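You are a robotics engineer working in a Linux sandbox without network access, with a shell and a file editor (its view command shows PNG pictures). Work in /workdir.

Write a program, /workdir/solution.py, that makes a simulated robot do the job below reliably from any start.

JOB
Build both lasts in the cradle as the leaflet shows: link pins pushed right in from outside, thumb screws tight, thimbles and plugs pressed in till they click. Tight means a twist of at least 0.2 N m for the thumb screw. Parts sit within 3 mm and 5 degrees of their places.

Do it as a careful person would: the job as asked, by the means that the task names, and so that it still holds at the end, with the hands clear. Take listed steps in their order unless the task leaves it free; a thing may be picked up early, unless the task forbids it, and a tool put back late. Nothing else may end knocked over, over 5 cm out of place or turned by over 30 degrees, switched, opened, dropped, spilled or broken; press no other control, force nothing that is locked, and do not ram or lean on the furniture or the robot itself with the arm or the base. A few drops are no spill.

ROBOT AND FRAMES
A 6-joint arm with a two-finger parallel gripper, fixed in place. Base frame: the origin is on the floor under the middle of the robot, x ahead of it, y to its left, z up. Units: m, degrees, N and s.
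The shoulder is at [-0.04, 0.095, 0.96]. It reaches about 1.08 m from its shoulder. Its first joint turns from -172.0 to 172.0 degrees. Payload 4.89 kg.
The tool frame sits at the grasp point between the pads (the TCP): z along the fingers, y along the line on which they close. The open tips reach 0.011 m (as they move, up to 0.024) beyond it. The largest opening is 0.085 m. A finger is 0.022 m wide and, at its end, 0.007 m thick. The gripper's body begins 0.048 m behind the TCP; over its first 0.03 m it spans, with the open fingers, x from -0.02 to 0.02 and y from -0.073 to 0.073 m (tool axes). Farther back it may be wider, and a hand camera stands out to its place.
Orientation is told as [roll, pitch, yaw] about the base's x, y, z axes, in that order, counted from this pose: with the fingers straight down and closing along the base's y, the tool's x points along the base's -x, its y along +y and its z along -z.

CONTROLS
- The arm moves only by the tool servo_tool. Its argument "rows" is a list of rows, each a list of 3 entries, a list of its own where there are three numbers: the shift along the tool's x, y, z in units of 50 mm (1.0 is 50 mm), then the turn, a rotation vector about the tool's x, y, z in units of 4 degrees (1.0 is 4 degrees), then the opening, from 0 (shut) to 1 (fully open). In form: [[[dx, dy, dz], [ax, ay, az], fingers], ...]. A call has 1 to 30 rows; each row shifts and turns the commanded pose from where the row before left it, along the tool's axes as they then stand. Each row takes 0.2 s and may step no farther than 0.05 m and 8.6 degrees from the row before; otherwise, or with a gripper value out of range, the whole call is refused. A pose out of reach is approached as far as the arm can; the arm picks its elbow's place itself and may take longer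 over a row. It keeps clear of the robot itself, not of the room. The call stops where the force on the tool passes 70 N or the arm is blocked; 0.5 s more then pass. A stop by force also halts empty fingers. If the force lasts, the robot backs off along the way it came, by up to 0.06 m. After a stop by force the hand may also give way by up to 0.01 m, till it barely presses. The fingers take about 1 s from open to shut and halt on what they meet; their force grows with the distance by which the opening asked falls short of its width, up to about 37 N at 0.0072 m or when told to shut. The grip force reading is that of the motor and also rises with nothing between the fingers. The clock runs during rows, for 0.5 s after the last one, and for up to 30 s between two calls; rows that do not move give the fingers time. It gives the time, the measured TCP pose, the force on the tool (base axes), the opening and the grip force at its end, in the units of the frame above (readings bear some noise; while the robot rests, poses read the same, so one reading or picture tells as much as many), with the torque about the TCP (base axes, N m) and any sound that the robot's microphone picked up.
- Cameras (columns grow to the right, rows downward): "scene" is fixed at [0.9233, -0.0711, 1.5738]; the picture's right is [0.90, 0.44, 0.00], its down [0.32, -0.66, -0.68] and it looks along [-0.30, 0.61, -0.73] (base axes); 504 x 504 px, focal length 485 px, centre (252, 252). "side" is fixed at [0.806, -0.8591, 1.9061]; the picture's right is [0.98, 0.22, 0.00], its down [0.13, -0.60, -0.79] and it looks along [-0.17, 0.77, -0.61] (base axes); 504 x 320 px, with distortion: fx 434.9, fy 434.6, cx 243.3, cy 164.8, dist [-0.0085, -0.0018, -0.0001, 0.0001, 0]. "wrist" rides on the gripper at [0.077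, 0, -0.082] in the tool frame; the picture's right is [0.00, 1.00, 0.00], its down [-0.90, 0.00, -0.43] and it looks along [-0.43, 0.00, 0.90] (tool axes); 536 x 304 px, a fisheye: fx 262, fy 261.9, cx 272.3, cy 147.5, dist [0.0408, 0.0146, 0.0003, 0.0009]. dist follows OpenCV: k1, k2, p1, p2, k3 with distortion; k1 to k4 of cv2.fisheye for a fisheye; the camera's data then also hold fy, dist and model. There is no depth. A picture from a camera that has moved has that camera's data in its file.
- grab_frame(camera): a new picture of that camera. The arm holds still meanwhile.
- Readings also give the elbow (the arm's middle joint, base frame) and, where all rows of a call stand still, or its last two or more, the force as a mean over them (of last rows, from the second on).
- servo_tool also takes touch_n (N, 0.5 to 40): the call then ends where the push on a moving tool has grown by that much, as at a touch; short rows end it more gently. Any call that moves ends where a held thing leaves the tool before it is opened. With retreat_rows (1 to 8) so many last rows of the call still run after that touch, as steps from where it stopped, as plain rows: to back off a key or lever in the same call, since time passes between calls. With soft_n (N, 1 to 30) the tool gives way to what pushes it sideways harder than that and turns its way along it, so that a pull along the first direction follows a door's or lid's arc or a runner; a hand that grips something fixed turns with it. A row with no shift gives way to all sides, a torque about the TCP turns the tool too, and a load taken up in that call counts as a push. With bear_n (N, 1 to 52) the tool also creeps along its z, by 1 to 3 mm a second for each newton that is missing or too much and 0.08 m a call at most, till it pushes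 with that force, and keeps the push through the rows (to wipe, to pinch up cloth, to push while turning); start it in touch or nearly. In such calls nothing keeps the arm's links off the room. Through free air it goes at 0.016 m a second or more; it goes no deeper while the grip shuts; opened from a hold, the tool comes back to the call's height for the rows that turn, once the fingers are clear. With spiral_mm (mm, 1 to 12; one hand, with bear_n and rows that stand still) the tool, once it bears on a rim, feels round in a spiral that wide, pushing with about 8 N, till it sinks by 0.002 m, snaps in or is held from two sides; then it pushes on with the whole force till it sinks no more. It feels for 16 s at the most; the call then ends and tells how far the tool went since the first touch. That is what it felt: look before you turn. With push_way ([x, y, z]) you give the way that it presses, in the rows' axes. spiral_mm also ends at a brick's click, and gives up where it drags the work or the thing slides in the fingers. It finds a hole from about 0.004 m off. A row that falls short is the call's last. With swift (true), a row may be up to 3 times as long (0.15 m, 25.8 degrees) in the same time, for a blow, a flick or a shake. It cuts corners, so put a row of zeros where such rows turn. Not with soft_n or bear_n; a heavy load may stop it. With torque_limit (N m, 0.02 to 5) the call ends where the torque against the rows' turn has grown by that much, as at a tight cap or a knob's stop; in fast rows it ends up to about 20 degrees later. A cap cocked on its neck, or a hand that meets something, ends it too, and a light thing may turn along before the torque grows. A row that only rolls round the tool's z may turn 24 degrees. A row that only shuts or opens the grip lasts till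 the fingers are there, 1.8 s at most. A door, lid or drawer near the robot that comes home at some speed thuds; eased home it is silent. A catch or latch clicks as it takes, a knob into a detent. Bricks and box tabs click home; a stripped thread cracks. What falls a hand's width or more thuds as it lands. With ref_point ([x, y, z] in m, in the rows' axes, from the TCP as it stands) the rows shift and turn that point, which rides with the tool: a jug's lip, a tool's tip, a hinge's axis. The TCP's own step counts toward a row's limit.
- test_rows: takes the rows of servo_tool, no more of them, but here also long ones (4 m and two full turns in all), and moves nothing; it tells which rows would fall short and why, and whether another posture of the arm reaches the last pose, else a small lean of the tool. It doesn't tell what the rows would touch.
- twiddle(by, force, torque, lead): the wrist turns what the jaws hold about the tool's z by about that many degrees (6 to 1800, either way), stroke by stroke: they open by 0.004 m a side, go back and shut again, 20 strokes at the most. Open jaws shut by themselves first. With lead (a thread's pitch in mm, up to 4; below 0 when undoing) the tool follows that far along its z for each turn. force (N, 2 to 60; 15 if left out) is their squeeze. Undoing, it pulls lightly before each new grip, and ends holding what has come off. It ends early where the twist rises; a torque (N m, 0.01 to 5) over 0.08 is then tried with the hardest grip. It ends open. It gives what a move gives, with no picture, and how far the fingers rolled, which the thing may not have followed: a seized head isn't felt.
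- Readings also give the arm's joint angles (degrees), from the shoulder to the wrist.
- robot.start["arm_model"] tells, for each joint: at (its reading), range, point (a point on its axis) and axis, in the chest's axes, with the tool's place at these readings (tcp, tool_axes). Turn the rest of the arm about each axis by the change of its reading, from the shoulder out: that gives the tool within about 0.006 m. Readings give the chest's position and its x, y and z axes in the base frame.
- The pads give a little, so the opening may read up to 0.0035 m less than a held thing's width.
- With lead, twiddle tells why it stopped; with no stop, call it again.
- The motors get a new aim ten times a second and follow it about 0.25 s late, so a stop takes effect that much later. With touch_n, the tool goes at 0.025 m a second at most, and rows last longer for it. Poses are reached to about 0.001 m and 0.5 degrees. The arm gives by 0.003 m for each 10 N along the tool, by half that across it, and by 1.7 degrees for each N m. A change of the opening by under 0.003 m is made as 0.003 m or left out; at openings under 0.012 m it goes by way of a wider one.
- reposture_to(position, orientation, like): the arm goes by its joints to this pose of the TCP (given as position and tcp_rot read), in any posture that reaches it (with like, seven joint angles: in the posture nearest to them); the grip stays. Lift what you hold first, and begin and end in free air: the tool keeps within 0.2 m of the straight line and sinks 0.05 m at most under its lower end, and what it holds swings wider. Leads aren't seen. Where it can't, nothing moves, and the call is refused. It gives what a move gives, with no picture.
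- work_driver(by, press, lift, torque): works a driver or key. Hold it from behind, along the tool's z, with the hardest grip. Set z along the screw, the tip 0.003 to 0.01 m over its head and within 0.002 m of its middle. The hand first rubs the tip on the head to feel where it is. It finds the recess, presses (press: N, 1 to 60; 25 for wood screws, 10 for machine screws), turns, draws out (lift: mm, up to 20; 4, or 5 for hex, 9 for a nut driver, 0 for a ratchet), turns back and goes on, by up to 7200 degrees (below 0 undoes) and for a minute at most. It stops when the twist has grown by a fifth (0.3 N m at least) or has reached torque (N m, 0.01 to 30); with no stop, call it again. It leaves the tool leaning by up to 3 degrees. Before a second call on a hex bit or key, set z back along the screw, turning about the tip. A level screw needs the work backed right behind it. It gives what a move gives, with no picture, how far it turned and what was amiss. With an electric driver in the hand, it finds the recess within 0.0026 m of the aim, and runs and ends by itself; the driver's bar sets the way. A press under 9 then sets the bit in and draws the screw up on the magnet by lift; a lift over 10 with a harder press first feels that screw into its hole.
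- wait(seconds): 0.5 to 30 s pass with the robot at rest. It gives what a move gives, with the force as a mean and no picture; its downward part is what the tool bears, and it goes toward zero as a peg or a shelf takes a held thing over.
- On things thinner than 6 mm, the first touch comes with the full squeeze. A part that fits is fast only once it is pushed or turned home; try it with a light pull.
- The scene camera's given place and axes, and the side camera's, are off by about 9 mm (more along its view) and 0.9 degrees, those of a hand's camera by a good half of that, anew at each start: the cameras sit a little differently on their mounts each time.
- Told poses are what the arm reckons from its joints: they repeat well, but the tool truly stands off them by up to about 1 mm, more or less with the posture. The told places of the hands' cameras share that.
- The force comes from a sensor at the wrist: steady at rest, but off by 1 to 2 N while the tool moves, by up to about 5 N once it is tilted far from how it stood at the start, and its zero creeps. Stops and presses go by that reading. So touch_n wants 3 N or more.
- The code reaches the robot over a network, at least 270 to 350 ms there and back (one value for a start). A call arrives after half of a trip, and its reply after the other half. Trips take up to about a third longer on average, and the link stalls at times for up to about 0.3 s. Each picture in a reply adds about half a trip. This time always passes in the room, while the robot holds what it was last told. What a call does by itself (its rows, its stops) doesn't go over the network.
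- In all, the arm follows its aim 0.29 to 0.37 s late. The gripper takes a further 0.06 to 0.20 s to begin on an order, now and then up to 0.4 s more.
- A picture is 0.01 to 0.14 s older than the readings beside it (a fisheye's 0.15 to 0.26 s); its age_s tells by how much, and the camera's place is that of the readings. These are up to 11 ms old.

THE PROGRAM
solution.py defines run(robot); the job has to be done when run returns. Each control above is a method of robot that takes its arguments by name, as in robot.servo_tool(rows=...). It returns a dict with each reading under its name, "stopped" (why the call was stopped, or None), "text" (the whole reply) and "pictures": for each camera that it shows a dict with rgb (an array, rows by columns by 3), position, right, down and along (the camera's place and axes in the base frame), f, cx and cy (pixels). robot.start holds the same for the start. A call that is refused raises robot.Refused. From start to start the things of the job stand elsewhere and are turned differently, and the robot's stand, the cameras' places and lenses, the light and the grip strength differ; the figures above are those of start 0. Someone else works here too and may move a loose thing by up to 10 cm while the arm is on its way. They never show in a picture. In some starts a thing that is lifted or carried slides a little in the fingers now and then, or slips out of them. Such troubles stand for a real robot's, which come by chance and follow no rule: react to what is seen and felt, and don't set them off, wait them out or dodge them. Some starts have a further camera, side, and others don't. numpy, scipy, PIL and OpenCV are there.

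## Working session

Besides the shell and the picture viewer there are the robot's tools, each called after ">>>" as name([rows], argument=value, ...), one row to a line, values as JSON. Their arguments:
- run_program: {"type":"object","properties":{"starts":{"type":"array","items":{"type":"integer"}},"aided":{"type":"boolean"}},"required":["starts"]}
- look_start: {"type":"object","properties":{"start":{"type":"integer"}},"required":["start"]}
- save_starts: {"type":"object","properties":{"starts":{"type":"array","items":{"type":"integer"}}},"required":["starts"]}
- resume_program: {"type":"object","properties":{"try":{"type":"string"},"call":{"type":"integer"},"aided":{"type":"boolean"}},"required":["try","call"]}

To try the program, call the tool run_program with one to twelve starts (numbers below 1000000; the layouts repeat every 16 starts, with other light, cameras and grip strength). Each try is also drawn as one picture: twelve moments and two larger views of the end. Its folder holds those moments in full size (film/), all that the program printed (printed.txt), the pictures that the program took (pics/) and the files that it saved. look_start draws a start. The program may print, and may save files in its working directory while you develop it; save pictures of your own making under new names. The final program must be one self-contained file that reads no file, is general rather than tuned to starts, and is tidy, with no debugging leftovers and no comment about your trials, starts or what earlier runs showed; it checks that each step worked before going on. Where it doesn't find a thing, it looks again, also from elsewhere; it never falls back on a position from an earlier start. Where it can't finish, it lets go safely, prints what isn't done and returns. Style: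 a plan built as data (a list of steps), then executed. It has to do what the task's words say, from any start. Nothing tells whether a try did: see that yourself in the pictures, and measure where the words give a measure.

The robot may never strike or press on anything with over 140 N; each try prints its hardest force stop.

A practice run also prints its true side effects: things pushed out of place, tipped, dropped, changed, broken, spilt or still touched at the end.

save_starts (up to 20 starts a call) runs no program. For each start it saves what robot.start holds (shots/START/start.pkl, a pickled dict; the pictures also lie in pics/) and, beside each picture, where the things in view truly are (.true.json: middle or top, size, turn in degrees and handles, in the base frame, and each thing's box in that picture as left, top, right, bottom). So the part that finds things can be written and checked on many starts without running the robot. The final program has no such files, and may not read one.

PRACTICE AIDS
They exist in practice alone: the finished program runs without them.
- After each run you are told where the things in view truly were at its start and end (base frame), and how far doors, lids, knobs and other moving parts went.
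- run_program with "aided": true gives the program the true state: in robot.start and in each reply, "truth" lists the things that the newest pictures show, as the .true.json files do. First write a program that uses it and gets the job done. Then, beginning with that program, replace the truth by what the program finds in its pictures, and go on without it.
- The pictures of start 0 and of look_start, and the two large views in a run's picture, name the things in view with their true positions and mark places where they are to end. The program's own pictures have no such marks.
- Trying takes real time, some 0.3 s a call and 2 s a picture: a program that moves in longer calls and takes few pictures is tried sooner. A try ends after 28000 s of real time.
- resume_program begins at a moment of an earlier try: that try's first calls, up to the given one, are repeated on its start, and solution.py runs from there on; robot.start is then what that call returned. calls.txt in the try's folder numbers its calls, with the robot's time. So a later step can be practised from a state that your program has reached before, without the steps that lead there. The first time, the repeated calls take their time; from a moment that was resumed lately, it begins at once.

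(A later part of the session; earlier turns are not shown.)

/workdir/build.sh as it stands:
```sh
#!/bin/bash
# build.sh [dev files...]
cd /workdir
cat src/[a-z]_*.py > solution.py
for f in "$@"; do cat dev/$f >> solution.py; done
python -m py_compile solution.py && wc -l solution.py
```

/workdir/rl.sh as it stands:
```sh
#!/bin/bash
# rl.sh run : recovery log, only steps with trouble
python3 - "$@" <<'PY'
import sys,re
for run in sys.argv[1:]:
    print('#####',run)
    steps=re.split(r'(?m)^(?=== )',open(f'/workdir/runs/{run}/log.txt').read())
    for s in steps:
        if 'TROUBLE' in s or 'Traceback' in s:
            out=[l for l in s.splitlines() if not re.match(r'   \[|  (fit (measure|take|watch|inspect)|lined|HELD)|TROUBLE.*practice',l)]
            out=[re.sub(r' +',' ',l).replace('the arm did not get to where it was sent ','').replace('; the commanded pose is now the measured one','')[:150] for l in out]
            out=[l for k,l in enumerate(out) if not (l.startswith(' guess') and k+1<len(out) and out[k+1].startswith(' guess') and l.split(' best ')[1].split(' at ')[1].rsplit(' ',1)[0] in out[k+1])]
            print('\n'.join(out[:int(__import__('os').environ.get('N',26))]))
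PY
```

```bash
cd /workdir; for s in 51 58 52; do echo "## $s"; grep -n "twidd" runs/034_start$s/log.txt | sed 's/mean force: \[[^]]*\]//' | cut -c1-420; grep "TRUTH thumb" runs/034_start$s/log.txt; done
```

```text
## 51
645:   [439] 1451s twidd 0 {'by': 600, 'force': 15, 'torque': 0.35, 'lead': 1.25} p=[506.3, 627.3, 866.9] r=[-0.4, 0.3, -16.2] F=[0.4, 0.0, 0.0] M=[-0.03, 0.05, -0.01] o=38.4 g=0.1  / fingers rolled: 600.0 / strokes: 5
647:   [441] 1497s twidd 0 {'by': 600, 'force': 15, 'torque': 0.35, 'lead': 1.25} p=[506.8, 627.3, 865.3] r=[-0.6, 0.3, -15.7] F=[0.8, 0.1, 0.1] M=[-0.03, 0.09, -0.01] o=38.4 g=0.0  / fingers rolled: 600.0 / strokes: 5
649:   [443] 1550s twidd 0 {'by': 600, 'force': 15, 'torque': 0.35, 'lead': 1.25} p=[506.7, 627.1, 863.9] r=[-0.5, -0.2, 57.6] F=[0.3, 0.2, -0.4] M=[-0.05, 0.03, -0.02] o=38.4 g=0.1  / fingers rolled: 555.0 / strokes: 6 / stopped: the twist at the wrist rose to the torque asked for
670:   [456] 1627s twidd 0 {'by': 600, 'force': 15, 'torque': 0.35, 'lead': 1.25} p=[591.7, 543.2, 866.6] r=[-1.0, -0.2, -14.9] F=[-0.1, -0.1, -0.2] M=[-0.03, -0.03, -0.01] o=38.4 g=0.2  / fingers rolled: 600.0 / strokes: 5
672:   [458] 1672s twidd 0 {'by': 600, 'force': 15, 'torque': 0.35, 'lead': 1.25} p=[591.5, 542.4, 865.3] r=[-0.7, -0.2, -14.6] F=[-0.1, 0.1, -0.1] M=[-0.04, -0.04, -0.01] o=38.4 g=0.0  / fingers rolled: 600.0 / strokes: 5
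674:   [460] 1703s twidd 0 {'by': 600, 'force': 15, 'torque': 0.35, 'lead': 1.25} p=[591.9, 542.8, 864.4] r=[-0.3, 0.1, 9.4] F=[0.5, -0.3, -0.3] M=[0.02, 0.06, -0.02] o=38.4 g=0.1  / fingers rolled: 263.0 / strokes: 4 / stopped: the twist at the wrist rose to the torque asked for
  TRUTH thumb screw [17.4 59.8 70.8] yaw -41 tilt 0
  TRUTH thumb screw [ 17.5 -60.4  70.8] yaw -111 tilt 0
## 58
431:   [274] 760s twidd 0 {'by': 600, 'force': 15, 'torque': 0.35, 'lead': 1.25} p=[540.7, 591.7, 866.5] r=[-0.1, 0.2, -17.0] F=[0.1, -0.7, 0.4] M=[0.07, 0.01, 0.0] o=38.4 g=0.0  / fingers rolled: 600.0 / strokes: 5
433:   [276] 805s twidd 0 {'by': 600, 'force': 15, 'torque': 0.35, 'lead': 1.25} p=[541.5, 591.0, 864.0] r=[-0.6, 0.3, -16.7] F=[-0.1, -0.1, 0.5] M=[-0.02, -0.01, -0.01] o=38.4 g=0.0  / fingers rolled: 600.0 / strokes: 5
435:   [278] 847s twidd 0 {'by': 600, 'force': 15, 'torque': 0.35, 'lead': 1.25} p=[541.0, 591.2, 862.4] r=[-0.2, 0.0, 44.7] F=[0.4, -0.4, 0.5] M=[0.04, 0.05, 0.0] o=38.4 g=0.1  / fingers rolled: 383.0 / strokes: 5 / stopped: the twist at the wrist rose to the torque asked for
457:   [292] 925s twidd 0 {'by': 600, 'force': 15, 'torque': 0.35, 'lead': 1.25} p=[626.4, 505.8, 866.2] r=[0.4, -0.4, -15.4] F=[0.6, 0.3, 0.9] M=[-0.05, 0.09, -0.01] o=38.4 g=0.0  / fingers rolled: 600.0 / strokes: 5
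459:   [294] 970s twidd 0 {'by': 600, 'force': 15, 'torque': 0.35, 'lead': 1.25} p=[625.7, 506.4, 865.2] r=[0.3, 0.9, -15.0] F=[0.3, -0.1, 0.7] M=[0.0, 0.04, -0.01] o=38.4 g=0.1  / fingers rolled: 600.0 / strokes: 5
461:   [296] 1001s twidd 0 {'by': 600, 'force': 15, 'torque': 0.35, 'lead': 1.25} p=[626.0, 505.8, 862.9] r=[-0.4, 0.1, 4.1] F=[0.3, -0.2, 0.8] M=[0.01, 0.06, 0.01] o=38.4 g=0.1  / fingers rolled: 265.0 / strokes: 4 / stopped: the twist at the wrist rose to the torque asked for
  TRUTH thumb screw [18.1 60.  71.7] yaw 125 tilt 0
  TRUTH thumb screw [ 17.5 -59.5  71.7] yaw -117 tilt 0
## 52
420:   [265] 729s twidd 0 {'by': 600, 'force': 15, 'torque': 0.35, 'lead': 1.25} p=[470.6, 661.4, 867.4] r=[0.7, -0.4, -16.2] F=[-0.1, 0.4, -0.1] M=[-0.06, -0.01, 0.0] o=38.5 g=0.0  / fingers rolled: 600.0 / strokes: 5
422:   [267] 774s twidd 0 {'by': 600, 'force': 15, 'torque': 0.35, 'lead': 1.25} p=[469.7, 661.4, 864.0] r=[0.3, 0.7, -16.5] F=[0.4, -0.1, 0.4] M=[0.02, 0.07, 0.01] o=38.5 g=0.0  / fingers rolled: 600.0 / strokes: 5
424:   [269] 804s twidd 0 {'by': 600, 'force': 15, 'torque': 0.35, 'lead': 1.25} p=[469.8, 661.0, 863.9] r=[0.5, 0.0, 5.1] F=[0.2, 0.3, 0.0] M=[-0.05, 0.04, 0.0] o=38.5 g=0.0  / fingers rolled: 257.0 / strokes: 4 / stopped: the twist at the wrist rose to the torque asked for
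446:   [283] 881s twidd 0 {'by': 600, 'force': 15, 'torque': 0.35, 'lead': 1.25} p=[554.9, 576.3, 866.4] r=[0.5, -0.4, -14.6] F=[-0.1, -0.2, 0.3] M=[0.02, -0.01, 0.0] o=38.5 g=0.1  / fingers rolled: 600.0 / strokes: 5
448:   [285] 925s twidd 0 {'by': 600, 'force': 15, 'torque': 0.35, 'lead': 1.25} p=[554.8, 577.2, 865.0] r=[-0.4, 0.7, -15.1] F=[0.1, 0.1, -0.2] M=[-0.01, 0.03, 0.0] o=38.5 g=0.1  / fingers rolled: 600.0 / strokes: 5
450:   [287] 956s twidd 0 {'by': 600, 'force': 15, 'torque': 0.35, 'lead': 1.25} p=[555.0, 576.5, 862.3] r=[-0.1, -0.1, 8.1] F=[0.3, -0.3, -0.1] M=[0.03, 0.06, 0.0] o=38.5 g=0.1  / fingers rolled: 267.0 / strokes: 4 / stopped: the twist at the wrist rose to the torque asked for
  TRUTH thumb screw [17.6 59.9 71.7] yaw -117 tilt 0
  TRUTH thumb screw [ 18.4 -59.6  71.7] yaw -113 tilt 0
```

```bash
cd /workdir; N=40 ./rl.sh 034_start51
```

```text
##### 034_start51
== STEP 3 [37] set in the right forepart
TROUBLE [39] the right forepart is not where it was
 SURVEY 40 {}
 TAKE right forepart at [49, -296, 20] w=82 cost=-100 lean=0 err [0.8 0. 1.7] 0.3 tilt 0
 letgo right forepart [ 0.4 0. 0.1 0. 0. -0.1] at [46, -59, 28]
== STEP 7 [131] put in the right link plate
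 TAKE link plate at [-121, -440, 24] w=6 cost=-100 lean=0 err [ 1.9 -0.8 1.2] 0.3 tilt 0
TROUBLE [136] (stopped in row 22: the held thing left the tool)
 letgo link plate [0. 0. 0. 0. 0. 0.] at [-65, -214, 30]
 SURVEY 139 {'link plate': 1}
 guess link plate near [-88, -225, -8] views 6 best 0.53 at [-88, -225, -8] 2s
 LYING link plate s=0.80 n=405 at [-88, -225, -6] z-axis [-0.84 0.53 -0.06] err [-1.6 0.6 0.5] 178.7 tilt 90
 MAKE ROOM link plate
TROUBLE [165] the link plate can't be gripped where it lies
 SURVEY 166 {'link plate': 1}
 guess link plate near [-86, -226, -6] views 6 best 0.52 at [-88, -225, -8] 1s
 LYING link plate s=0.73 n=368 at [-88, -225, -5] z-axis [-0.85 0.52 -0. ] err [ 1.5 -1.2 0.2] -0.4 tilt 90
 guess link plate near [-86, -226, -8] views 6 best 0.55 at [-86, -226, -8] 1s
 LYING link plate s=0.74 n=369 at [-88, -225, -5] z-axis [-0.85 0.52 -0. ] err [ 1.9 -1.2 0.1] -0.4 tilt 90
 guess link plate near [-94, -221, -1] views 6 best 0.59 at [-87, -225, -6] 1s
 LYING link plate s=0.76 n=375 at [-88, -226, -5] z-axis [-0.85 0.52 0. ] err [ 1.6 -1.2 0.1] -0.3 tilt 90
 guess link plate near [-75, -218, 10] views 6 best 0.50 at [-86, -224, -8] 1s
 LYING link plate s=0.68 n=344 at [-88, -225, -5] z-axis [-0.85 0.53 0. ] err [ 1.6 -1.2 0.3] -1.0 tilt 90
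 guess link plate near [-86, -226, -9] views 6 best 0.53 at [-86, -226, -9] 1s
 LYING link plate s=0.75 n=373 at [-88, -225, -5] z-axis [-0.85 0.52 -0. ] err [-1.6 1.2 0.2] 179.6 tilt 90
 TAKE link plate at [-88, -226, -5] w=58 cost=12 lean=0 err [ 1.6 -1.2 0.1] -0.3 tilt 90
 letgo link plate [-0.2 0.3 -0.4 -0.2 0.3 0. ] at [-80, -200, -5]
 guess link plate near [-77, -200, -9] views 6 best 0.55 at [-77, -200, -9] 1s
 LYING link plate s=0.71 n=353 at [-79, -200, -5] z-axis [-0.97 -0.25 0. ] err [ 0.8 -1.2 -0.3] -0.5 tilt 90
 TAKE link plate at [-79, -200, -5] w=58 cost=21 lean=37 err [ 0.8 -1.2 -0.3] -0.5 tilt 90
 letgo link plate [ 0.1 -0.2 -1.2 0.2 0.1 0.2] at [-80, -200, 14]
 guess link plate near [-79, -199, 10] views 6 best 0.45 at [-79, -199, 10] 1s
 LYING link plate s=0.78 n=320 at [-80, -199, 14] z-axis [ 0. -0. 1.] err [-1.4 0.9 1.2] -179.9 tilt 0
 TAKE link plate at [-80, -199, 14] w=6 cost=-100 lean=0 err [-1.4 0.9 1.2] -179.9 tilt 0
 letgo link plate [-0.1 -0.3 0.1 -0.1 -0.4 -0.2] at [-27, -60, 44]
```

```bash
cd /workdir; cat src/b_shapes.py
```

```text
# ---------------------------------------------------------------- shapes

# A last's frame lies on the sole, in the joint between heel part and forepart, x towards the toe.
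# Each row is a cross-section: x, its middle's y, its height, and its half widths at LEVELS of that height.
LEVELS = np.array([0, 0.12, 0.3, 0.5, 0.7, 0.88, 1.0])
RIGHT_FOREPART = [
    (0, 0, 50, 21.5, 24.4, 25.1, 25.0, 24.0, 22.5, 21.1),
    (12, 0, 50, 23.3, 25.9, 26.5, 26.2, 25.0, 23.6, 22.3),
    (28, 0, 50, 26.8, 29.2, 30.0, 29.4, 27.7, 26.3, 24.2),
    (45, 0.4, 50, 31.9, 34.8, 35.5, 34.6, 32.6, 29.2, 26.3),
    (57, 0.7, 50, 36.0, 39.1, 39.4, 38.0, 34.5, 30.3, 27.0),
    (66, 1.0, 50, 37.6, 40.4, 40.6, 38.9, 35.0, 29.1, 24.2),
    (66.2, 1.0, 56.9, 37.6, 40.6, 40.5, 38.0, 32.3, 24.1, 13.3),
    (80, 1.7, 50.8, 37.4, 40.0, 39.8, 37.7, 31.6, 22.1, 12.2),
    (95, 2.5, 45.4, 36.4, 38.6, 38.4, 36.3, 30.3, 20.3, 11.9),
    (110, 3.5, 40.9, 31.6, 34.3, 34.6, 33.0, 28.0, 19.5, 11.9),
    (124, 4.6, 34.8, 24.8, 28.1, 28.6, 28.0, 25.0, 19.7, 13.3),
    (136, 5.6, 32.3, 14.8, 18.8, 21.3, 21.1, 18.8, 14.2, 6.8),
    (144, 6.4, 26.5, 5.1, 8.0, 12.4, 13.6, 12.7, 9.9, 4.2),
    (148.8, 7.0, 20.4, 0.3, 0.6, 3.1, 4.8, 4.2, 3.7, 2.0)]
HEEL_PART = [
    (-93.5, 0, 63.8, 0.5, 5.2, 7.6, 7.5, 6.2, 4.8, 1.0),
    (-92, 0, 73.2, 1.4, 10.7, 11.1, 9.5, 7.7, 6.6, 5.2),
    (-86, 0, 90, 16.6, 18.6, 18.4, 16.2, 12.9, 10.4, 9.1),
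    (-78, 0, 95, 20.0, 23.5, 23.3, 20.6, 16.2, 12.6, 10.9),
    (-68, 0, 95, 23.4, 26.7, 26.4, 23.7, 18.5, 15.1, 12.9),
    (-55, 0, 95, 24.0, 27.7, 27.5, 24.5, 19.5, 15.4, 13.4),
    (-40, 0, 95, 24.3, 28.2, 27.8, 25.0, 19.6, 15.4, 13.4),
    (-39.8, 0, 50, 24.3, 27.0, 28.4, 28.0, 26.8, 25.7, 23.9),
    (-26, 0, 50, 23.6, 26.2, 27.6, 26.9, 26.1, 24.8, 23.6),
    (-12, 0, 50, 22.4, 24.7, 26.0, 26.0, 24.8, 23.3, 22.3),
    (0, 0, 50, 21.5, 23.7, 25.3, 25.1, 24.0, 22.4, 21.2)]
CONE_BLOCK = [
    (0, 0, 45, 23.8, 22.7, 20.4, 18.3, 16.3, 14.5, 13.3),
    (15, 0, 45, 23.2, 21.7, 19.7, 18.0, 16.0, 14.9, 12.9),
    (30, 0, 44.2, 21.7, 20.5, 19.0, 17.5, 16.3, 14.3, 12.5),
    (42, 0, 43.2, 21.2, 20.5, 19.6, 18.2, 16.2, 13.8, 12.2),
    (54, 0, 38.3, 22.5, 22.0, 20.8, 18.3, 16.0, 13.9, 12.2),
    (66, 0, 31.0, 23.9, 23.3, 21.1, 19.0, 16.8, 14.3, 11.1),
    (76, 0, 25.4, 25.0, 24.0, 22.3, 20.2, 17.5, 13.8, 9.6),
    (76.2, 0, 16.5, 25.1, 24.2, 23.0, 21.8, 20.6, 18.4, 17.0),
    (88, 0, 15.7, 26.6, 26.0, 24.3, 21.8, 19.4, 17.3, 14.7),
    (97, 0, 11.8, 26.5, 25.5, 23.5, 21.5, 18.1, 14.6, 12.3),
    (105.5, 0, 7.3, 23.8, 23.3, 20.9, 18.4, 15.8, 12.5, 10.1)]

# A colour is a weighting of white-balanced red, green and blue, and the least share of the
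# brightest of the three that it has on the thing.
GREEN = (-0.8, 1.0, -0.2), 0.17
WOOD = (1.0, -0.2, -0.8), 0.17
YELLOW = (0.3, 0.35, -1.0), 0.12
DARK = (-0.5, -0.3, -0.2), None
HOLE = (0.0, -1.0, 0.0), None
STEEL = None, None  # mirrors what is round it, so any edge may be its own


class Shape:
    """A closed mesh through rings of corners, with the rims of its dark holes and slots."""

    def __init__(self, rings, colour, marks=()):
        rings = np.asarray(rings, float) * MM
        count, m = rings.shape[:2]
        self.colour, self.corners, self.ring = colour, rings.reshape(-1, 3), m
        faces = []
        for i in range(count - 1):
            for k in range(m):
                a, b = i * m + k, i * m + (k + 1) % m
                c, d = b + m, a + m
                faces += [(a, b, c), (a, c, d)] if k < m // 2 else [(a, b, d), (b, c, d)]
        last = (count - 1) * m
        for k in range(1, m - 1):
            faces += [(0, k + 1, k), (last, last + k, last + k + 1)]
        self.faces = np.array(faces)
        sides = {}
        for f, face in enumerate(faces):
            for k in range(3):
                sides.setdefault(tuple(sorted((face[k], face[k - 1]))), []).extend((f, face[k - 2]))
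        self.edges = np.array([ends + tuple(beside) for ends, beside in sides.items()])
        self.base = self.corners[self.faces[:, 0]]
        self.side1, self.side2 = (self.corners[self.faces[:, k]] - self.base for k in (1, 2))
        self.normals = np.cross(self.side1, self.side2)
        self.marks = [np.vstack(column) for column in zip(*marks)]
        self.middle = (self.corners.min(0) + self.corners.max(0)) / 2
        self.radius = np.linalg.norm(self.corners - self.middle, axis=1).max()
        self.skin = self._skin()

    def _skin(self, gap=5 * MM):
        """Points all over the surface."""
        points = []
        for a, u, v in zip(self.base, self.side1, self.side2):
            n = math.ceil(max(norm(u), norm(v)) / gap)
            i, j = np.nonzero(np.add.outer(np.arange(n + 1), np.arange(n + 1)) <= n)
            points.append(a + np.outer(i, u) / n + np.outer(j, v) / n)
        points = np.vstack(points)
        return points[np.unique(np.round(points / (0.8 * gap)), axis=0, return_index=True)[1]]

    def hit(self, eye, rays):
        """The multiple of each ray at which it first meets the shape."""
        s = eye - self.base
        det = -(rays @ self.normals.T)
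        det[np.abs(det) < 1e-15] = 1e-15
        u, v = rays @ np.cross(self.side2, s).T / det, rays @ np.cross(s, self.side1).T / det
        t = (s * self.normals).sum(1) / det
        return np.where((u >= 0) & (v >= 0) & (u + v <= 1) & (t > 0), t, np.inf).min(1)

    def buries(self, points, depth):
        """Whether one of the points lies deeper than that inside the shape."""
        eyes = self.middle + np.vstack([np.eye(3), -np.eye(3)])
        return np.all([self.hit(eye, points - eye) < 1 - depth for eye in eyes], 0).any()

    def outline(self, eye):
        """Points of the outline seen from eye, with the way along it and the way out of it."""
        if self.colour is None:
            return np.zeros((3, 0, 3))
        front = ((eye - self.base) * self.normals).sum(1) > 0
        edges = self.edges[front[self.edges[:, 2]] != front[self.edges[:, 4]]]
        along = self.corners[edges[:, 1]] - self.corners[edges[:, 0]]
        lengths = np.linalg.norm(along, axis=1)
        counts = np.floor(lengths / (0.015 * norm(eye - self.middle)) + 0.7).astype(int)
        share = np.concatenate([np.zeros(0)] + [(np.arange(n) + 0.5) / n for n in counts if n])
        edges, along = np.repeat(edges, counts, 0), np.repeat(along, counts, 0)
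        points = self.corners[edges[:, 0]] + share[:, None] * along
        out = unit(np.cross(along, points - eye))
        out *= -np.sign(((self.corners[edges[:, 3]] - points) * out).sum(1))[:, None]
        free = np.isinf(self.hit(eye, points + 0.4 * MM * out - eye))
        return points[free], unit(along[free]), out[free]

    def rims(self, eye):
        """Like outline, for the rims of the holes and slots that face eye."""
        if not self.marks:
            return np.zeros((3, 0, 3))
        points, along, out, facing = self.marks
        seen = ((unit(eye - points) * facing).sum(1) > 0.45) & (self.hit(eye, points - eye) > 0.96)
        return points[seen], along[seen], out[seen]


def loft(sections, mirror=1):
    rings = []
    for x, middle, height, *half in sections:
        y = mirror * middle + np.r_[half, -np.array(half[::-1])]
        rings.append(np.c_[np.full(len(y), x), y, height * np.r_[LEVELS, LEVELS[::-1]]])
    return rings


def turned(profile, sides=20):
    """Rings about z for a list of (z, radius)."""
    a = np.arange(sides) * 2 * np.pi / sides
    return [np.c_[r * np.cos(a), r * np.sin(a), np.full(sides, z)] for z, r in profile]


def slab(length, width, low, high, corner, bevel=0.1):
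    rings = []
    for z, less in ((low, 0), (high - bevel, 0), (high, bevel)):
        a, b = length / 2 - less, width / 2 - less
        half = [(a, corner - b), (a, b - corner), (a - corner, b), (corner - a, b)]
        rings.append([(x, y, z) for x, y in half + [(-x, -y) for x, y in half]])
    return rings


def hole(middle, radius, facing=Z):
    a = np.linspace(0, 2 * np.pi, max(12, int(4 * radius)), endpoint=False)
    out = np.outer(np.cos(a), X) + np.outer(np.sin(a), np.cross(facing, X))
    return (np.array(middle) + radius * out) * MM, np.cross(facing, out), out, np.tile(facing, (len(a), 1))


def slot(end):
    """The rims of the link plate's slot, from the joint to its end."""
    way = np.sign(end)
    points = [(x, y, 50) for y in (3.5, -3.5) for x in np.linspace(4 * way, end - 3 * way, 8)]
    points += [(end, y, 50) for y in (-1, 0, 1)]
    out = np.array([Y] * 8 + [-Y] * 8 + [way * X] * 3)
    return np.array(points) * MM, np.cross(Z, out), out, np.tile(Z, (len(out), 1))


def pad(side):
    """The end of a finger, with the rims of its black face."""
    points = [(x, 0, 0) for x in np.linspace(-9, 9, 10)] + [(-11, 0, z) for z in np.linspace(-24, -2, 12)]
    out = np.array([Z] * 10 + [-X] * 12)
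    rims = np.array(points) * MM, np.cross(Y, out), out, np.tile(unit(X - Z), (len(out), 1))
    rings = [[(x, side * y, z) for x, y in ((11, 0), (11, 7), (-11, 7), (-11, 0))] for z in (-38, 0)]
    return Shape(rings, None, [rims])


LEFT, RIGHT = 1, -1
PIN_X, PIN_Z, SCREW_X, PLUG_X, PLUG_Y, THIMBLE_X = 17.5, 35.0, 45.7, 104.6, -3.1, -60.8
CONE_X, CONE_HOLE_X, SHELF_Z, CRADLE_Z, TRAY_Z = -39.5, 85.2, 50.0, 8.0, 22.0
JOINT_X, LAST_Y, THREAD_PITCH = -27.5, 60.0, 1.25


def forepart(side):
    return Shape(loft(RIGHT_FOREPART, -side), GREEN, [
        slot(29.3), hole((SCREW_X, 0, 50), 4.0), hole((PLUG_X, PLUG_Y * side, 39), 4.1),
        hole((PIN_X, 25.8, PIN_Z), 3.4, Y), hole((PIN_X, -25.8, PIN_Z), 3.4, -Y)])


SHAPES = {
    "cradle": Shape(slab(290, 250, -CRADLE_Z, 0, 2, 1.3), DARK),
    "tray": Shape(slab(150, 150, 0, TRAY_Z, 2), WOOD),
    "left forepart": forepart(LEFT),
    "right forepart": forepart(RIGHT),
    "heel part": Shape(loft(HEEL_PART), GREEN, [
        slot(-29.3), hole((THIMBLE_X, 0, 95), 7.2),
        hole((-PIN_X, 24.4, PIN_Z), 3.4, Y), hole((-PIN_X, -24.4, PIN_Z), 3.4, -Y)]),
    "cone block": Shape(loft(CONE_BLOCK), GREEN, [hole((CONE_HOLE_X, 0, 15.9), 4.4)]),
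    # The frame of a piece of hardware lies in the middle of its top, or of its head's end.
    "link plate": Shape(apply(frame((0, 0, -22), roll=90), slab(58, 44, -3, 3, 1.8)), STEEL,
                        [hole((x, y, -31), 3.0, Y * np.sign(y)) for x in (-PIN_X, PIN_X) for y in (-3, 3)]),
    "link pin": Shape(apply(frame(pitch=-90), turned(
        [(-61, 2.2), (-60, 2.75), (-13.1, 2.75), (-13, 6.3), (-12, 7), (-1, 7), (0, 6.3)])), STEEL),
    "thumb screw": Shape(turned(
        [(-57, 3.5), (-56, 4), (-35.1, 4), (-35, 7), (-13.1, 7), (-13, 13), (-0.7, 13), (0, 12.4)]), YELLOW),
    "thimble": Shape(turned([(-36, 6.8), (-6.1, 6.8), (-6, 10.5), (0, 10.5)]), STEEL),
    "plug": Shape(turned([(-22, 4), (-12.1, 4), (-12, 8), (-1, 8), (0, 7)]), YELLOW),
    # The fittings of the cradle and the trays.
    "peg": Shape(turned([(0, 4), (16, 4), (20, 2)], 8), STEEL),
    "pin support": Shape(slab(6, 16, TRAY_Z, 36, 0.5), WOOD),
    "tray slot": Shape(slab(59, 7, TRAY_Z - 1, TRAY_Z, 0.5), DARK),
    "tray hole": Shape(turned([(TRAY_Z - 1, 7), (TRAY_Z, 7)], 10), DARK),
}

WOODEN = ("left forepart", "right forepart", "heel part", "cone block")
ROUND = {"link pin": X, "thumb screw": Z, "thimble": Z, "plug": Z}
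FLAT = ("cradle", "tray")
OPEN_PADS = [(pad(side), mm(0, 42.6 * side, 11)) for side in (1, -1)]

PEGS = [(-93, 28), (-93, -28), (-93, 93), (-93, -93), (-61, 27.5), (-61, -27.5), (-61, 93.3), (-61, -93.3),
        (12.6, 21), (12.6, -21), (12.6, 99.2), (12.6, -99.2), (83, 16.6), (83, -16.6), (82.6, 96.8), (82.6, -96.8),
        (-128, 56.4), (-127.6, -64)]

# What each tray holds, and where.
IN_TRAY = [("link plate", mm(-30.3, -49, 54)), ("link pin", mm(-67.3, 1.5, 33.8)),
           ("link pin", mm(-67.3, 47.6, 33.8)), ("thumb screw", mm(45, 45, 62.3)),
           ("thimble", mm(45, -2, 42)), ("plug", mm(45, -47, 34))]
TRAY_FITTINGS = ([("tray slot", mm(-30.3, -49))] + [("tray hole", mm(45, y)) for y in (45, -2, -47)]
                 + [("pin support", mm(x, y)) for x in (-48.5, -22) for y in (1.5, 47.6)])

PARTS = Counter(WOODEN + ("heel part", "cone block") + 2 * tuple(kind for kind, _ in IN_TRAY))


@dataclass(eq=False)
class Thing:
    kind: str
    T: np.ndarray
    tray: "Thing" = None
    in_tray: np.ndarray = None
    unsure: bool = False  # set down in an unusual way and not seen since
    built: bool = False
    side: int = 0

    @property
    def shape(self):
        return SHAPES[self.kind]

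    @property
    def middle(self):
        return apply(self.T, self.shape.middle)

    @property
    def corners(self):
        return apply(self.T, self.shape.corners)
```

```bash
cd /workdir; cat src/c_vision.py
```

```text
# ---------------------------------------------------------------- pictures

class View:
    """A picture with its camera. mount is the camera's true frame in its told one."""

    def __init__(self, picture, white=(1, 1, 1), mount=np.eye(4), tool=None):
        axes = np.array([picture["right"], picture["down"], picture["along"]], float).T
        self.told = frame(picture["position"])
        self.told[:3, :3] = Rotation.from_matrix(axes).as_matrix()
        self.T, self.tool = self.told @ mount, tool
        self.focal = np.array([picture["f"], picture.get("fy", picture["f"])])
        self.centre = np.array([picture["cx"], picture["cy"]])
        self.fisheye = picture.get("model") == "fisheye"
        self.dist = np.r_[picture.get("dist", []), np.zeros(5)]
        self.rgb = (picture["rgb"] / np.asarray(white, float)).astype(np.float32)
        self.hidden, self.blockers = np.zeros(self.rgb.shape[:2], np.uint8), []

    def pixels(self, Q):
        """Where points given in the camera's frame show."""
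        r = np.hypot(Q[..., 0], Q[..., 1]) + 1e-12
        t, k = np.arctan2(r, Q[..., 2]), self.dist
        t = t if self.fisheye else np.tan(np.minimum(t, 1.2))
        s = t * t
        bent = t * (1 + s * (k[0] + s * (k[1] + (s * (k[2] + s * k[3]) if self.fisheye else 0))))
        return Q[..., :2] * (bent / r)[..., None] * self.focal + self.centre

    def project(self, points):
        return self.pixels(apply(inv(self.T), points))

    def shows(self, uv, margin=4):
        size = np.array(self.hidden.shape[::-1])
        at = np.clip(np.round(uv), 0, size - 1).astype(int)
        return ((uv >= margin) & (uv < size - margin)).all(-1) & (self.hidden[at[..., 1], at[..., 0]] == 0)

    def sample(self, uv):
        flat = np.atleast_3d(uv.T).T.astype(np.float32)
        found = cv2.remap(self.rgb, flat, None, cv2.INTER_CUBIC, borderMode=cv2.BORDER_REPLICATE)
        return found.reshape(uv.shape[:-1] + (3,))

    def without(self, bodies):
        """The view, less what the convex hulls of these sets of points cover."""
        twin = copy.copy(self)
        twin.hidden = self.hidden.copy()
        for points in bodies:
            cv2.fillConvexPoly(twin.hidden, cv2.convexHull(np.round(self.project(points)).astype(np.int32)), 1)
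        return twin

    def behind(self, things):
        """The view, less what these things stand in front of."""
        twin = copy.copy(self)
        twin.blockers = [(thing.shape, inv(thing.T) @ self.T) for thing in things]
        return twin

    def sees(self, Q):
        """Whether the way to points given in the camera's frame is free."""
        free = np.ones(len(Q), bool)
        for shape, camera in self.blockers:
            free &= shape.hit(camera[:3, 3], Q @ camera[:3, :3].T) > 0.995
        return free

    def faces(self, point):
        """Whether a point shows."""
        return self.shows(self.project([point]))[0] and self.sees(apply(inv(self.T), [point]))[0]

    def silhouette(self, shape, T):
        rings = np.round(16 * self.project(apply(T, shape.corners))).astype(np.int32).reshape(-1, shape.ring, 2)
        mask = np.zeros_like(self.hidden)
        for k in range(len(rings) - 1):
            cv2.fillConvexPoly(mask, cv2.convexHull(rings[k:k + 2].reshape(-1, 2)), 1, shift=4)
        return mask

    def close_up(self, point, cell, half):
        """The part of the view round a point, as a plain camera that is aimed at it would show it."""
        twin, way = copy.copy(self), point - self.T[:3, 3]
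        right = unit(np.cross(self.T[:3, 1], way))
        twin.T = frame(self.T[:3, 3])
        twin.T[:3, :3] = np.array([right, np.cross(unit(way), right), unit(way)]).T
        twin.fisheye, twin.dist, twin.focal, twin.centre = False, np.zeros(5), norm(way) / cell, half
        gx, gy = np.meshgrid(*[np.arange(-half, half + 1) * cell] * 2)
        uv = self.project(apply(twin.T, np.dstack([gx, gy, np.full(gx.shape, norm(way))])))
        twin.rgb, twin.hidden = self.sample(uv), np.uint8(~self.shows(uv, 1))
        return twin

    def unmasked(self):
        twin = copy.copy(self)
        twin.hidden = np.zeros_like(self.hidden)
        return twin


def has_colour(rgb, colour):
    weights, least = colour
    return rgb @ np.float32(weights) > least * (rgb.max(-1) + 10)


SLOPE = np.float32([[1, 2, 2, 1.5, 0, -1.5, -2, -2, -1]])


@dataclass
class Edges:
    """Points of a shape and the edges found for them in one view."""
    points: np.ndarray
    found: np.ndarray
    across: np.ndarray
    sought: int


def find_edges(view, seen, curve, colour, reach):
    """Looks across a curve of a shape, up to reach pixels, for where its colour ends."""
    points, along, out = curve
    uv, ahead, aside = (view.pixels(apply(seen, points + 0.1 * MM * way)) for way in (0, along, out))
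    along = unit(ahead - uv)
    across = along[:, ::-1] * (1, -1)
    across *= np.sign(((aside - uv) * across).sum(1))[:, None]
    shown = view.shows(uv) & view.shows(uv + 3 * across) & view.shows(uv - 3 * across) & view.sees(apply(seen, points))
    points, uv, along, across = points[shown], uv[shown], along[shown], across[shown]
    if not len(points):
        return Edges(points, uv, across, 0)
    steps = np.arange(-reach - 3, reach + 3.1, 0.5)
    line = uv[:, None] + steps[:, None] * across[:, None]
    rgb = sum(view.sample(line + k * along[:, None]) for k in (-1, 0, 1)) / 3
    if colour is STEEL:
        drop = np.linalg.norm(cv2.filter2D(np.log(np.abs(rgb) + 12), -1, SLOPE), axis=-1)
        fits = drop[:, 6:-6] > 0.5
    else:
        value = rgb @ np.float32(colour[0])
        drop, inner, outer = cv2.filter2D(value, -1, SLOPE), value[:, :-12], value[:, 12:]
        fits = inner > 0.65 * outer if colour[1] is None else has_colour(rgb[:, :-12], colour) & (outer < 0.4 * inner)
    merit = np.where(fits, drop[:, 6:-6], 0) * np.exp(-0.5 * (steps[6:-6] / reach) ** 2)
    rows, i = np.arange(len(uv)), merit.argmax(1) + 6
    good = merit[rows, i - 6] > 0
    for _ in range(3):
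        i = np.clip(i + (drop[rows, i + 1] > drop[rows, i]) - (drop[rows, i - 1] > drop[rows, i]), 2, len(steps) - 3)
    a, b, c = drop[rows, i - 1], drop[rows, i], drop[rows, i + 1]
    good &= (b >= a) & (b >= c)
    at = steps[i] + 0.25 * (a - c) / np.minimum(a - 2 * b + c, -1e-6)
    return Edges(points[good], (uv + at[:, None] * across)[good], across[good], len(uv))


@dataclass
class Fit:
    values: np.ndarray
    support: float  # the share of the points sought that lie on an edge
    count: int      # and their number
    T: np.ndarray = None
    merit: float = 0.0


def fit(sights, spread, reach):
    """Finds the values at which shapes lie best on the edges in the pictures.

    sights(values) lists (view, shape, the shape's frame in the camera's); the values are
    expected within spread of zero, and the edges within reach pixels.
    """
    spread = np.asarray(spread, float)
    values, free = np.zeros(len(spread)), np.flatnonzero(spread)
    reaches = [reach]
    while reaches[-1] > 2:
        reaches.append(max(2, int(reaches[-1] * 0.65)))
    for reach in reaches + [2]:
        edges = []
        for k, (view, shape, seen) in enumerate(sights(values)):
            eye = inv(seen)[:3, 3]
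            edges.append((k, 0.1, find_edges(view, seen, shape.outline(eye), shape.colour, reach)))
            edges.append((k, 0.28, find_edges(view, seen, shape.rims(eye), HOLE, min(reach, 4))))

        def misses(v):
            now = sights(v)
            return np.concatenate([((now[k][0].pixels(apply(now[k][2], e.points)) - e.found) * e.across).sum(1) - shrink
                                   for k, shrink, e in edges])

        miss = misses(values)
        slopes = np.stack([(misses(values + 0.01 * step) - miss) / 0.01 for step in np.eye(len(values))[free]], 1)
        change, prior = np.zeros(len(free)), np.diag(spread[free] ** -2.0)
        for _ in range(6):
            weights = 0.5 / (1 + ((miss + slopes @ change) / (0.25 * reach)) ** 2)
            normal = (slopes.T * weights) @ slopes + prior
            change = -np.linalg.solve(normal, (slopes.T * weights) @ miss + prior @ values[free])
        values[free] += change
    count = int((np.abs(miss + slopes @ change) < 1.2).sum())
    return Fit(values, count / max(sum(e.sought for _, _, e in edges), 1), count)


ON_BENCH = (30, 30, 0, 0, 0, 20)


def locate(shape, T, views, spread=ON_BENCH, reach=10, axes=None):
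    """Refines the frame T of a shape.

    spread tells how far it may shift and turn about its middle, in its own axes or in the given ones.
    """
    about = T.copy() if axes is None else axes.copy()
    about[:3, 3] = apply(T, shape.middle)
    back, cameras = inv(about) @ T, [inv(view.T) for view in views]

    def sights(v):
        now = about @ nudge(v) @ back
        return [(view, shape, camera @ now) for view, camera in zip(views, cameras)]

    result = fit(sights, spread, reach)
    result.T = about @ nudge(result.values) @ back
    return result


class Chart:
    """A grid over the bench, seen from above."""
    CELL = 0.005

    def __init__(self, T, half_x, half_y):
        self.T = T
        self.x, self.y = np.meshgrid(np.arange(-half_x, half_x, self.CELL), np.arange(-half_y, half_y, self.CELL))

    def points(self, z):
        return apply(self.T, np.dstack([self.x, self.y, z + np.zeros(self.x.shape)]))

    def cells(self, points):
        """The rows and columns over which points lie."""
        at = np.round((apply(inv(self.T), points)[..., 1::-1] - (self.y[0, 0], self.x[0, 0])) / self.CELL).astype(int)
        return tuple(np.moveaxis(np.clip(at, 0, np.array(self.x.shape) - 1), -1, 0))

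    def look(self, view, z):
        """The colours that a view shows at height z, and where it shows any."""
        uv = view.project(self.points(z))
        return view.sample(uv), view.shows(uv, 1)

    def stencil(self, outline, yaw, size):
        mask = np.zeros((size, size), np.uint8)
        corners = apply(frame(yaw=yaw), outline)[:, :2] / self.CELL + size // 2
        cv2.fillConvexPoly(mask, cv2.convexHull(np.round(corners * 16).astype(np.int32)), 1, shift=4)
        return mask

    def search(self, layers, yaws, count, apart, rim_weight):
        """The best places for outlines on maps, as (score, frame); layers lists (map, outline)."""
        size = 2 * int(max(np.abs(outline).max() for _, outline in layers) * 1.45 / self.CELL) + 9
        scores = []
        for yaw in yaws:
            total, area = 0, 0
            for chart, outline in layers:
                inside = self.stencil(outline, yaw, size)
                rim = cv2.dilate(inside, np.ones((7, 7))) - cv2.dilate(inside, np.ones((3, 3)))
                kernel = np.float32(inside - rim * rim_weight * inside.sum() / rim.sum())
                total += cv2.filter2D(np.float32(chart), -1, kernel, borderType=cv2.BORDER_CONSTANT)
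                area += inside.sum()
            scores.append(total / area)
        scores, found = np.array(scores), []
        for _ in range(count):
            k, j, i = np.unravel_index(scores.argmax(), scores.shape)
            found.append((scores[k, j, i], self.T @ frame((self.x[j, i], self.y[j, i], 0), yaws[k])))
            near = np.hypot(self.x - self.x[j, i], self.y - self.y[j, i]) < apart
            scores[np.abs(wrap(yaws - yaws[k])) < 50] -= 9 * near
        return found


def cradle_candidates(view):
    """Places within reach where a view shows a dark plate of the cradle's size on a light bench."""
    chart = Chart(frame((0, 0, BENCH_Z + CRADLE_Z * MM)), 1.15, 1.15)
    rgb, shown = chart.look(view, 0)
    grey, level = rgb.mean(-1), np.percentile(view.rgb.mean(-1), 75)
    plain = rgb.max(-1) - rgb.min(-1) < 0.16 * level
    dark = plain & (grey < 0.58 * level) & (grey > 0.15 * level)
    light = grey > 0.72 * level
    radius = np.hypot(chart.x, chart.y)
    marks = shown * (radius > 0.3) * (radius < 1.12) * (1.0 * dark - 1.0 * light)
    found = chart.search([(marks, SHAPES["cradle"].corners)], np.arange(-90.0, 90, 5), 3, 0.15, 1.0)
    toes_away = [(score, T if T[:3, 0] @ T[:3, 3] > 0 else T @ frame(yaw=180)) for score, T in found]
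    return [(score, T) for score, T in toes_away if score > 0.7]


def bench_white(view, cradle):
    """The tint of the bench in a strip round the cradle."""
    chart = Chart(cradle, 0.19, 0.17)
    rgb, shown = chart.look(view, -CRADLE_Z * MM)
    rgb = rgb[shown & ((abs(chart.x) > 0.165) | (abs(chart.y) > 0.145))]
    tint = np.median(rgb[rgb.min(1) > np.median(rgb.min(1))], 0)
    return tint / tint.mean()


def calibrate(views, cradle):
    """Fits the hand camera's mount and the cradle's frame together to views of the cradle and the open fingers."""
    tool = np.mean([inv(view.told) @ view.tool for view in views], 0)
    bare = [view.unmasked() for view in views]

    def sights(v):
        back, plate = inv(nudge(v[:6])), cradle @ nudge(v[6:])
        return ([(view, SHAPES["cradle"], back @ inv(view.told) @ plate) for view in views]
                + [(view, shape, back @ tool @ T) for view in bare for shape, T in OPEN_PADS])

    result = fit(sights, (8, 8, 10, 1.5, 1.5, 1.5, 20, 20, 1.5, 0.3, 0.3, 5), 16)
    result.T = cradle @ nudge(result.values[6:] * (1, 1, 1, 0, 0, 1))
    return result


def coloured_share(shape, T, views):
    """How much of a shape at T the views show in its colour."""
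    points = apply(T, shape.middle + 0.85 * (shape.skin[::5] - shape.middle))
    hits = []
    for view in views:
        uv = view.project(points)
        hits += list(has_colour(view.sample(uv), shape.colour)[view.shows(uv)])
    return np.mean(hits) if hits else 0.0


def overlap(shape, T, other, U):
    """The share of a shape's surface that lies over another's ground plan."""
    plan = cv2.convexHull(np.float32(apply(U, other.corners)[:, :2] / MM))
    points = apply(T, shape.skin[::9])[:, :2] / MM
    return np.mean([cv2.pointPolygonTest(plan, tuple(p), False) > 0 for p in points])


def search(kind, views, chart, count):
    """The likeliest places of a shape that stands on the bench, as fits, the best first."""
    shape = SHAPES[kind]
    top, layers = shape.corners[:, 2].max(), []
    for z in top * np.array([0.9] if kind == "tray" else [0.15, 0.45, 0.75]):
        looks = [chart.look(view, z) for view in views]
        seen = sum(shown for _, shown in looks)
        coloured = sum(shown & has_colour(rgb, shape.colour) for rgb, shown in looks)
        layers.append(((coloured / (seen + 0.1)) ** 3, shape.skin[shape.skin[:, 2] > z] - shape.middle * (1, 1, 0)))
    yaws = np.arange(0.0, 90 if kind == "tray" else 360, 7.5)
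    fits = []
    for score, T in chart.search(layers, yaws, count, 0.04, 0.4):
        if score > 0.15:
            result = locate(shape, T @ frame(-shape.middle * (1, 1, 0)), views, reach=7)
            result.merit = coloured_share(shape, result.T, views)
            fits.append(result)
    return sorted(fits, key=lambda f: -f.support * f.merit)


# ---------------------------------------------------------------- things that have fallen

def contours(image, faint):
    """For each pixel, how clear an edge it lies on, as a vector at twice the edge's angle."""
    image = cv2.GaussianBlur(image, (0, 0), 0.7)
    gx, gy = (np.atleast_3d(cv2.Sobel(image, -1, *order, scale=0.125)) for order in ((1, 0), (0, 1)))
    xx, yy, xy = (gx * gx).sum(-1), (gy * gy).sum(-1), (gx * gy).sum(-1)
    return np.dstack([xx - yy, 2 * xy]) / (xx + yy + faint ** 2)[..., None]


def unexplained(view, colour, things):
    """What the known things do not account for in a view: two maps of edges, and one of a colour."""
    edges, tint = contours(np.log(np.abs(view.rgb) + 12), 0.06), np.zeros(view.hidden.shape)
    if colour is STEEL:
        edges[has_colour(cv2.blur(view.rgb, (2, 2)), GREEN)] = 0
    else:
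        tint += 2 * has_colour(view.rgb, colour) - 1
    for thing in things:
        mask = view.silhouette(thing.shape, thing.T)
        wide, core = (grow(mask, np.ones((3, 3))) > 0 for grow in (cv2.dilate, cv2.erode))
        alike = (thing.kind in WOODEN) == (colour is GREEN) and thing.kind not in FLAT
        edges[wide if alike else wide & ~core] *= 0.3
        if thing.kind not in FLAT:
            tint[wide & (alike | (tint < 0))] = 0
    return np.float32(np.dstack([edges, tint]) * (cv2.dilate(view.hidden, np.ones((5, 5))) == 0)[..., None])


def oddness(points, views, colour, things):
    """How much of what the known things do not account for the views show at a grid of points."""
    total, seen = 0, 0
    for view in views:
        signs, uv = unexplained(view, colour, things), view.project(points)
        odd = signs[..., 0] ** 2 + signs[..., 1] ** 2 if colour is STEEL else np.maximum(signs[..., 2], 0)
        weight = view.shows(uv) / np.linalg.norm(points - view.T[:3, 3], axis=-1) ** 2
        total += weight * cv2.remap(cv2.blur(odd, (3, 3)), np.float32(uv), None, cv2.INTER_LINEAR)
        seen += weight
    return total / (seen + 1)


def attitudes(kind):
    """Turns of a shape, evenly spread, that differ in its looks."""
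    if kind in ROUND:
        axis, count, rolls = ROUND[kind], 450, [0]
    elif kind in WOODEN:
        axis, count, rolls = Z, 110, range(0, 360, 20)
    else:
        axis, count, rolls = Y, 240, range(0, 180, 12)
    ways = [frame(yaw=137.508 * k, pitch=math.degrees(math.acos(1 - (2 * k + 1) / count)))
            for k in range(count // 2 if axis is Y else count)]
    return [way @ frame(yaw=roll) @ spin(90 * np.cross(axis, Z)) for way in ways for roll in rolls]


def guesses(kind, point, views, things, turns):
    """For each turn of a shape its likeliest frame near a point, as (score, frame)."""
    shape = SHAPES[kind]
    cell, half = max(shape.radius / 20, 0.9 * MM), 22
    slack = int(max(0.8 * shape.radius, 0.022) / cell)
    shifts = np.mgrid[(slice(-slack, slack + 1),) * 3].reshape(3, -1).T * cell
    shifts = shifts[np.linalg.norm(shifts, axis=1) < slack * cell]
    sights = []
    for view in views:
        wide = view.close_up(point, cell, half + slack + 3)
        column, row = np.round(wide.project(point + shifts) - half).astype(int).T
        signs = unexplained(wide, shape.colour, things)
        sights.append((view.close_up(point, cell, half), signs, row * (2 * slack + 7) + column))
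    found = []
    for turn in turns:
        T, scores = frame(point) @ turn @ frame(-shape.middle), 0
        for small, signs, at in sights:
            mask = np.float32(small.silhouette(shape, T))
            rim = contours(mask, 0.2)
            pattern = np.dstack([rim / np.hypot(*rim.T).sum(), mask / mask.sum()])
            scores = scores + cv2.matchTemplate(signs, pattern, cv2.TM_CCORR).ravel()[at] / len(sights)
        scores[shifts[:, 2] + apply(T, shape.corners)[:, 2].min() < BENCH_Z - 3 * cell] = -1
        found.append((scores.max(), shifted(T, shifts[scores.argmax()])))
    return found


def settled(shape, T, levels):
    """T, laid on the side of the shape that is down and on one of some levels; None if it is not nearly so."""
    sides = ConvexHull(shape.corners - shape.middle).equations
    down, middle = sides[:, :3] @ T[:3, :3].T, apply(T, shape.middle)
    if angle(down, -Z).min() > 12:
        return None
    k = (-sides[:, 3] + (angle(down, -Z) > 12)).argmin()
    k = (-sides[:, 3] + (angle(down, down[k]) > 6)).argmin()
    rise = min(np.asarray(levels) - sides[k, 3] - middle[2], key=abs)
    if abs(rise) > 6 * MM:
        return None
    return frame(middle + rise * Z) @ spin(angle(down[k], -Z) * unit(np.cross(Z, down[k]))) @ frame(-middle) @ T


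def fit_lying(kind, frames, views, levels):
    """The fits that start from some frames, free or laid on a level, the best first."""
    shape, reach = SHAPES[kind], 10 if kind in WOODEN else 4
    if kind == "link plate":
        frames = frames + [T @ mm(z=-44, roll=180) for T in frames]
    free = [locate(shape, T, views, (5, 5, 5, 10, 10, 10), reach) for T in frames]
    rests = [settled(shape, result.T, levels) for result in free]
    flat = [locate(shape, T, views, (5, 5, 0, 0, 0, 10), reach, np.eye(4)) for T in rests if T is not None]
    if kind == "link pin":  # too thin to tell its slope by its outline
        free = [result for result, T in zip(free, rests)
                if T is None or np.abs(apply(T, shape.corners) - apply(result.T, shape.corners))[:, 2].max() > 4.5 * MM]
    for fits, credit in ((free, 1), (flat, 1.25)):
        for result in fits:
            result.merit = credit * result.count * result.support ** 2
    return sorted(free + flat, key=lambda result: -result.merit)
```

```bash
cd /workdir; ./build.sh; awk 'length>120' solution.py | wc -l; grep -n "truth\|pickle\|open(" solution.py; python -m pyflakes solution.py 2>&1 | head; cp solution.py dev/clean_035.py
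```

```text
1900 solution.py
0
python3.13: No module named pyflakes
```

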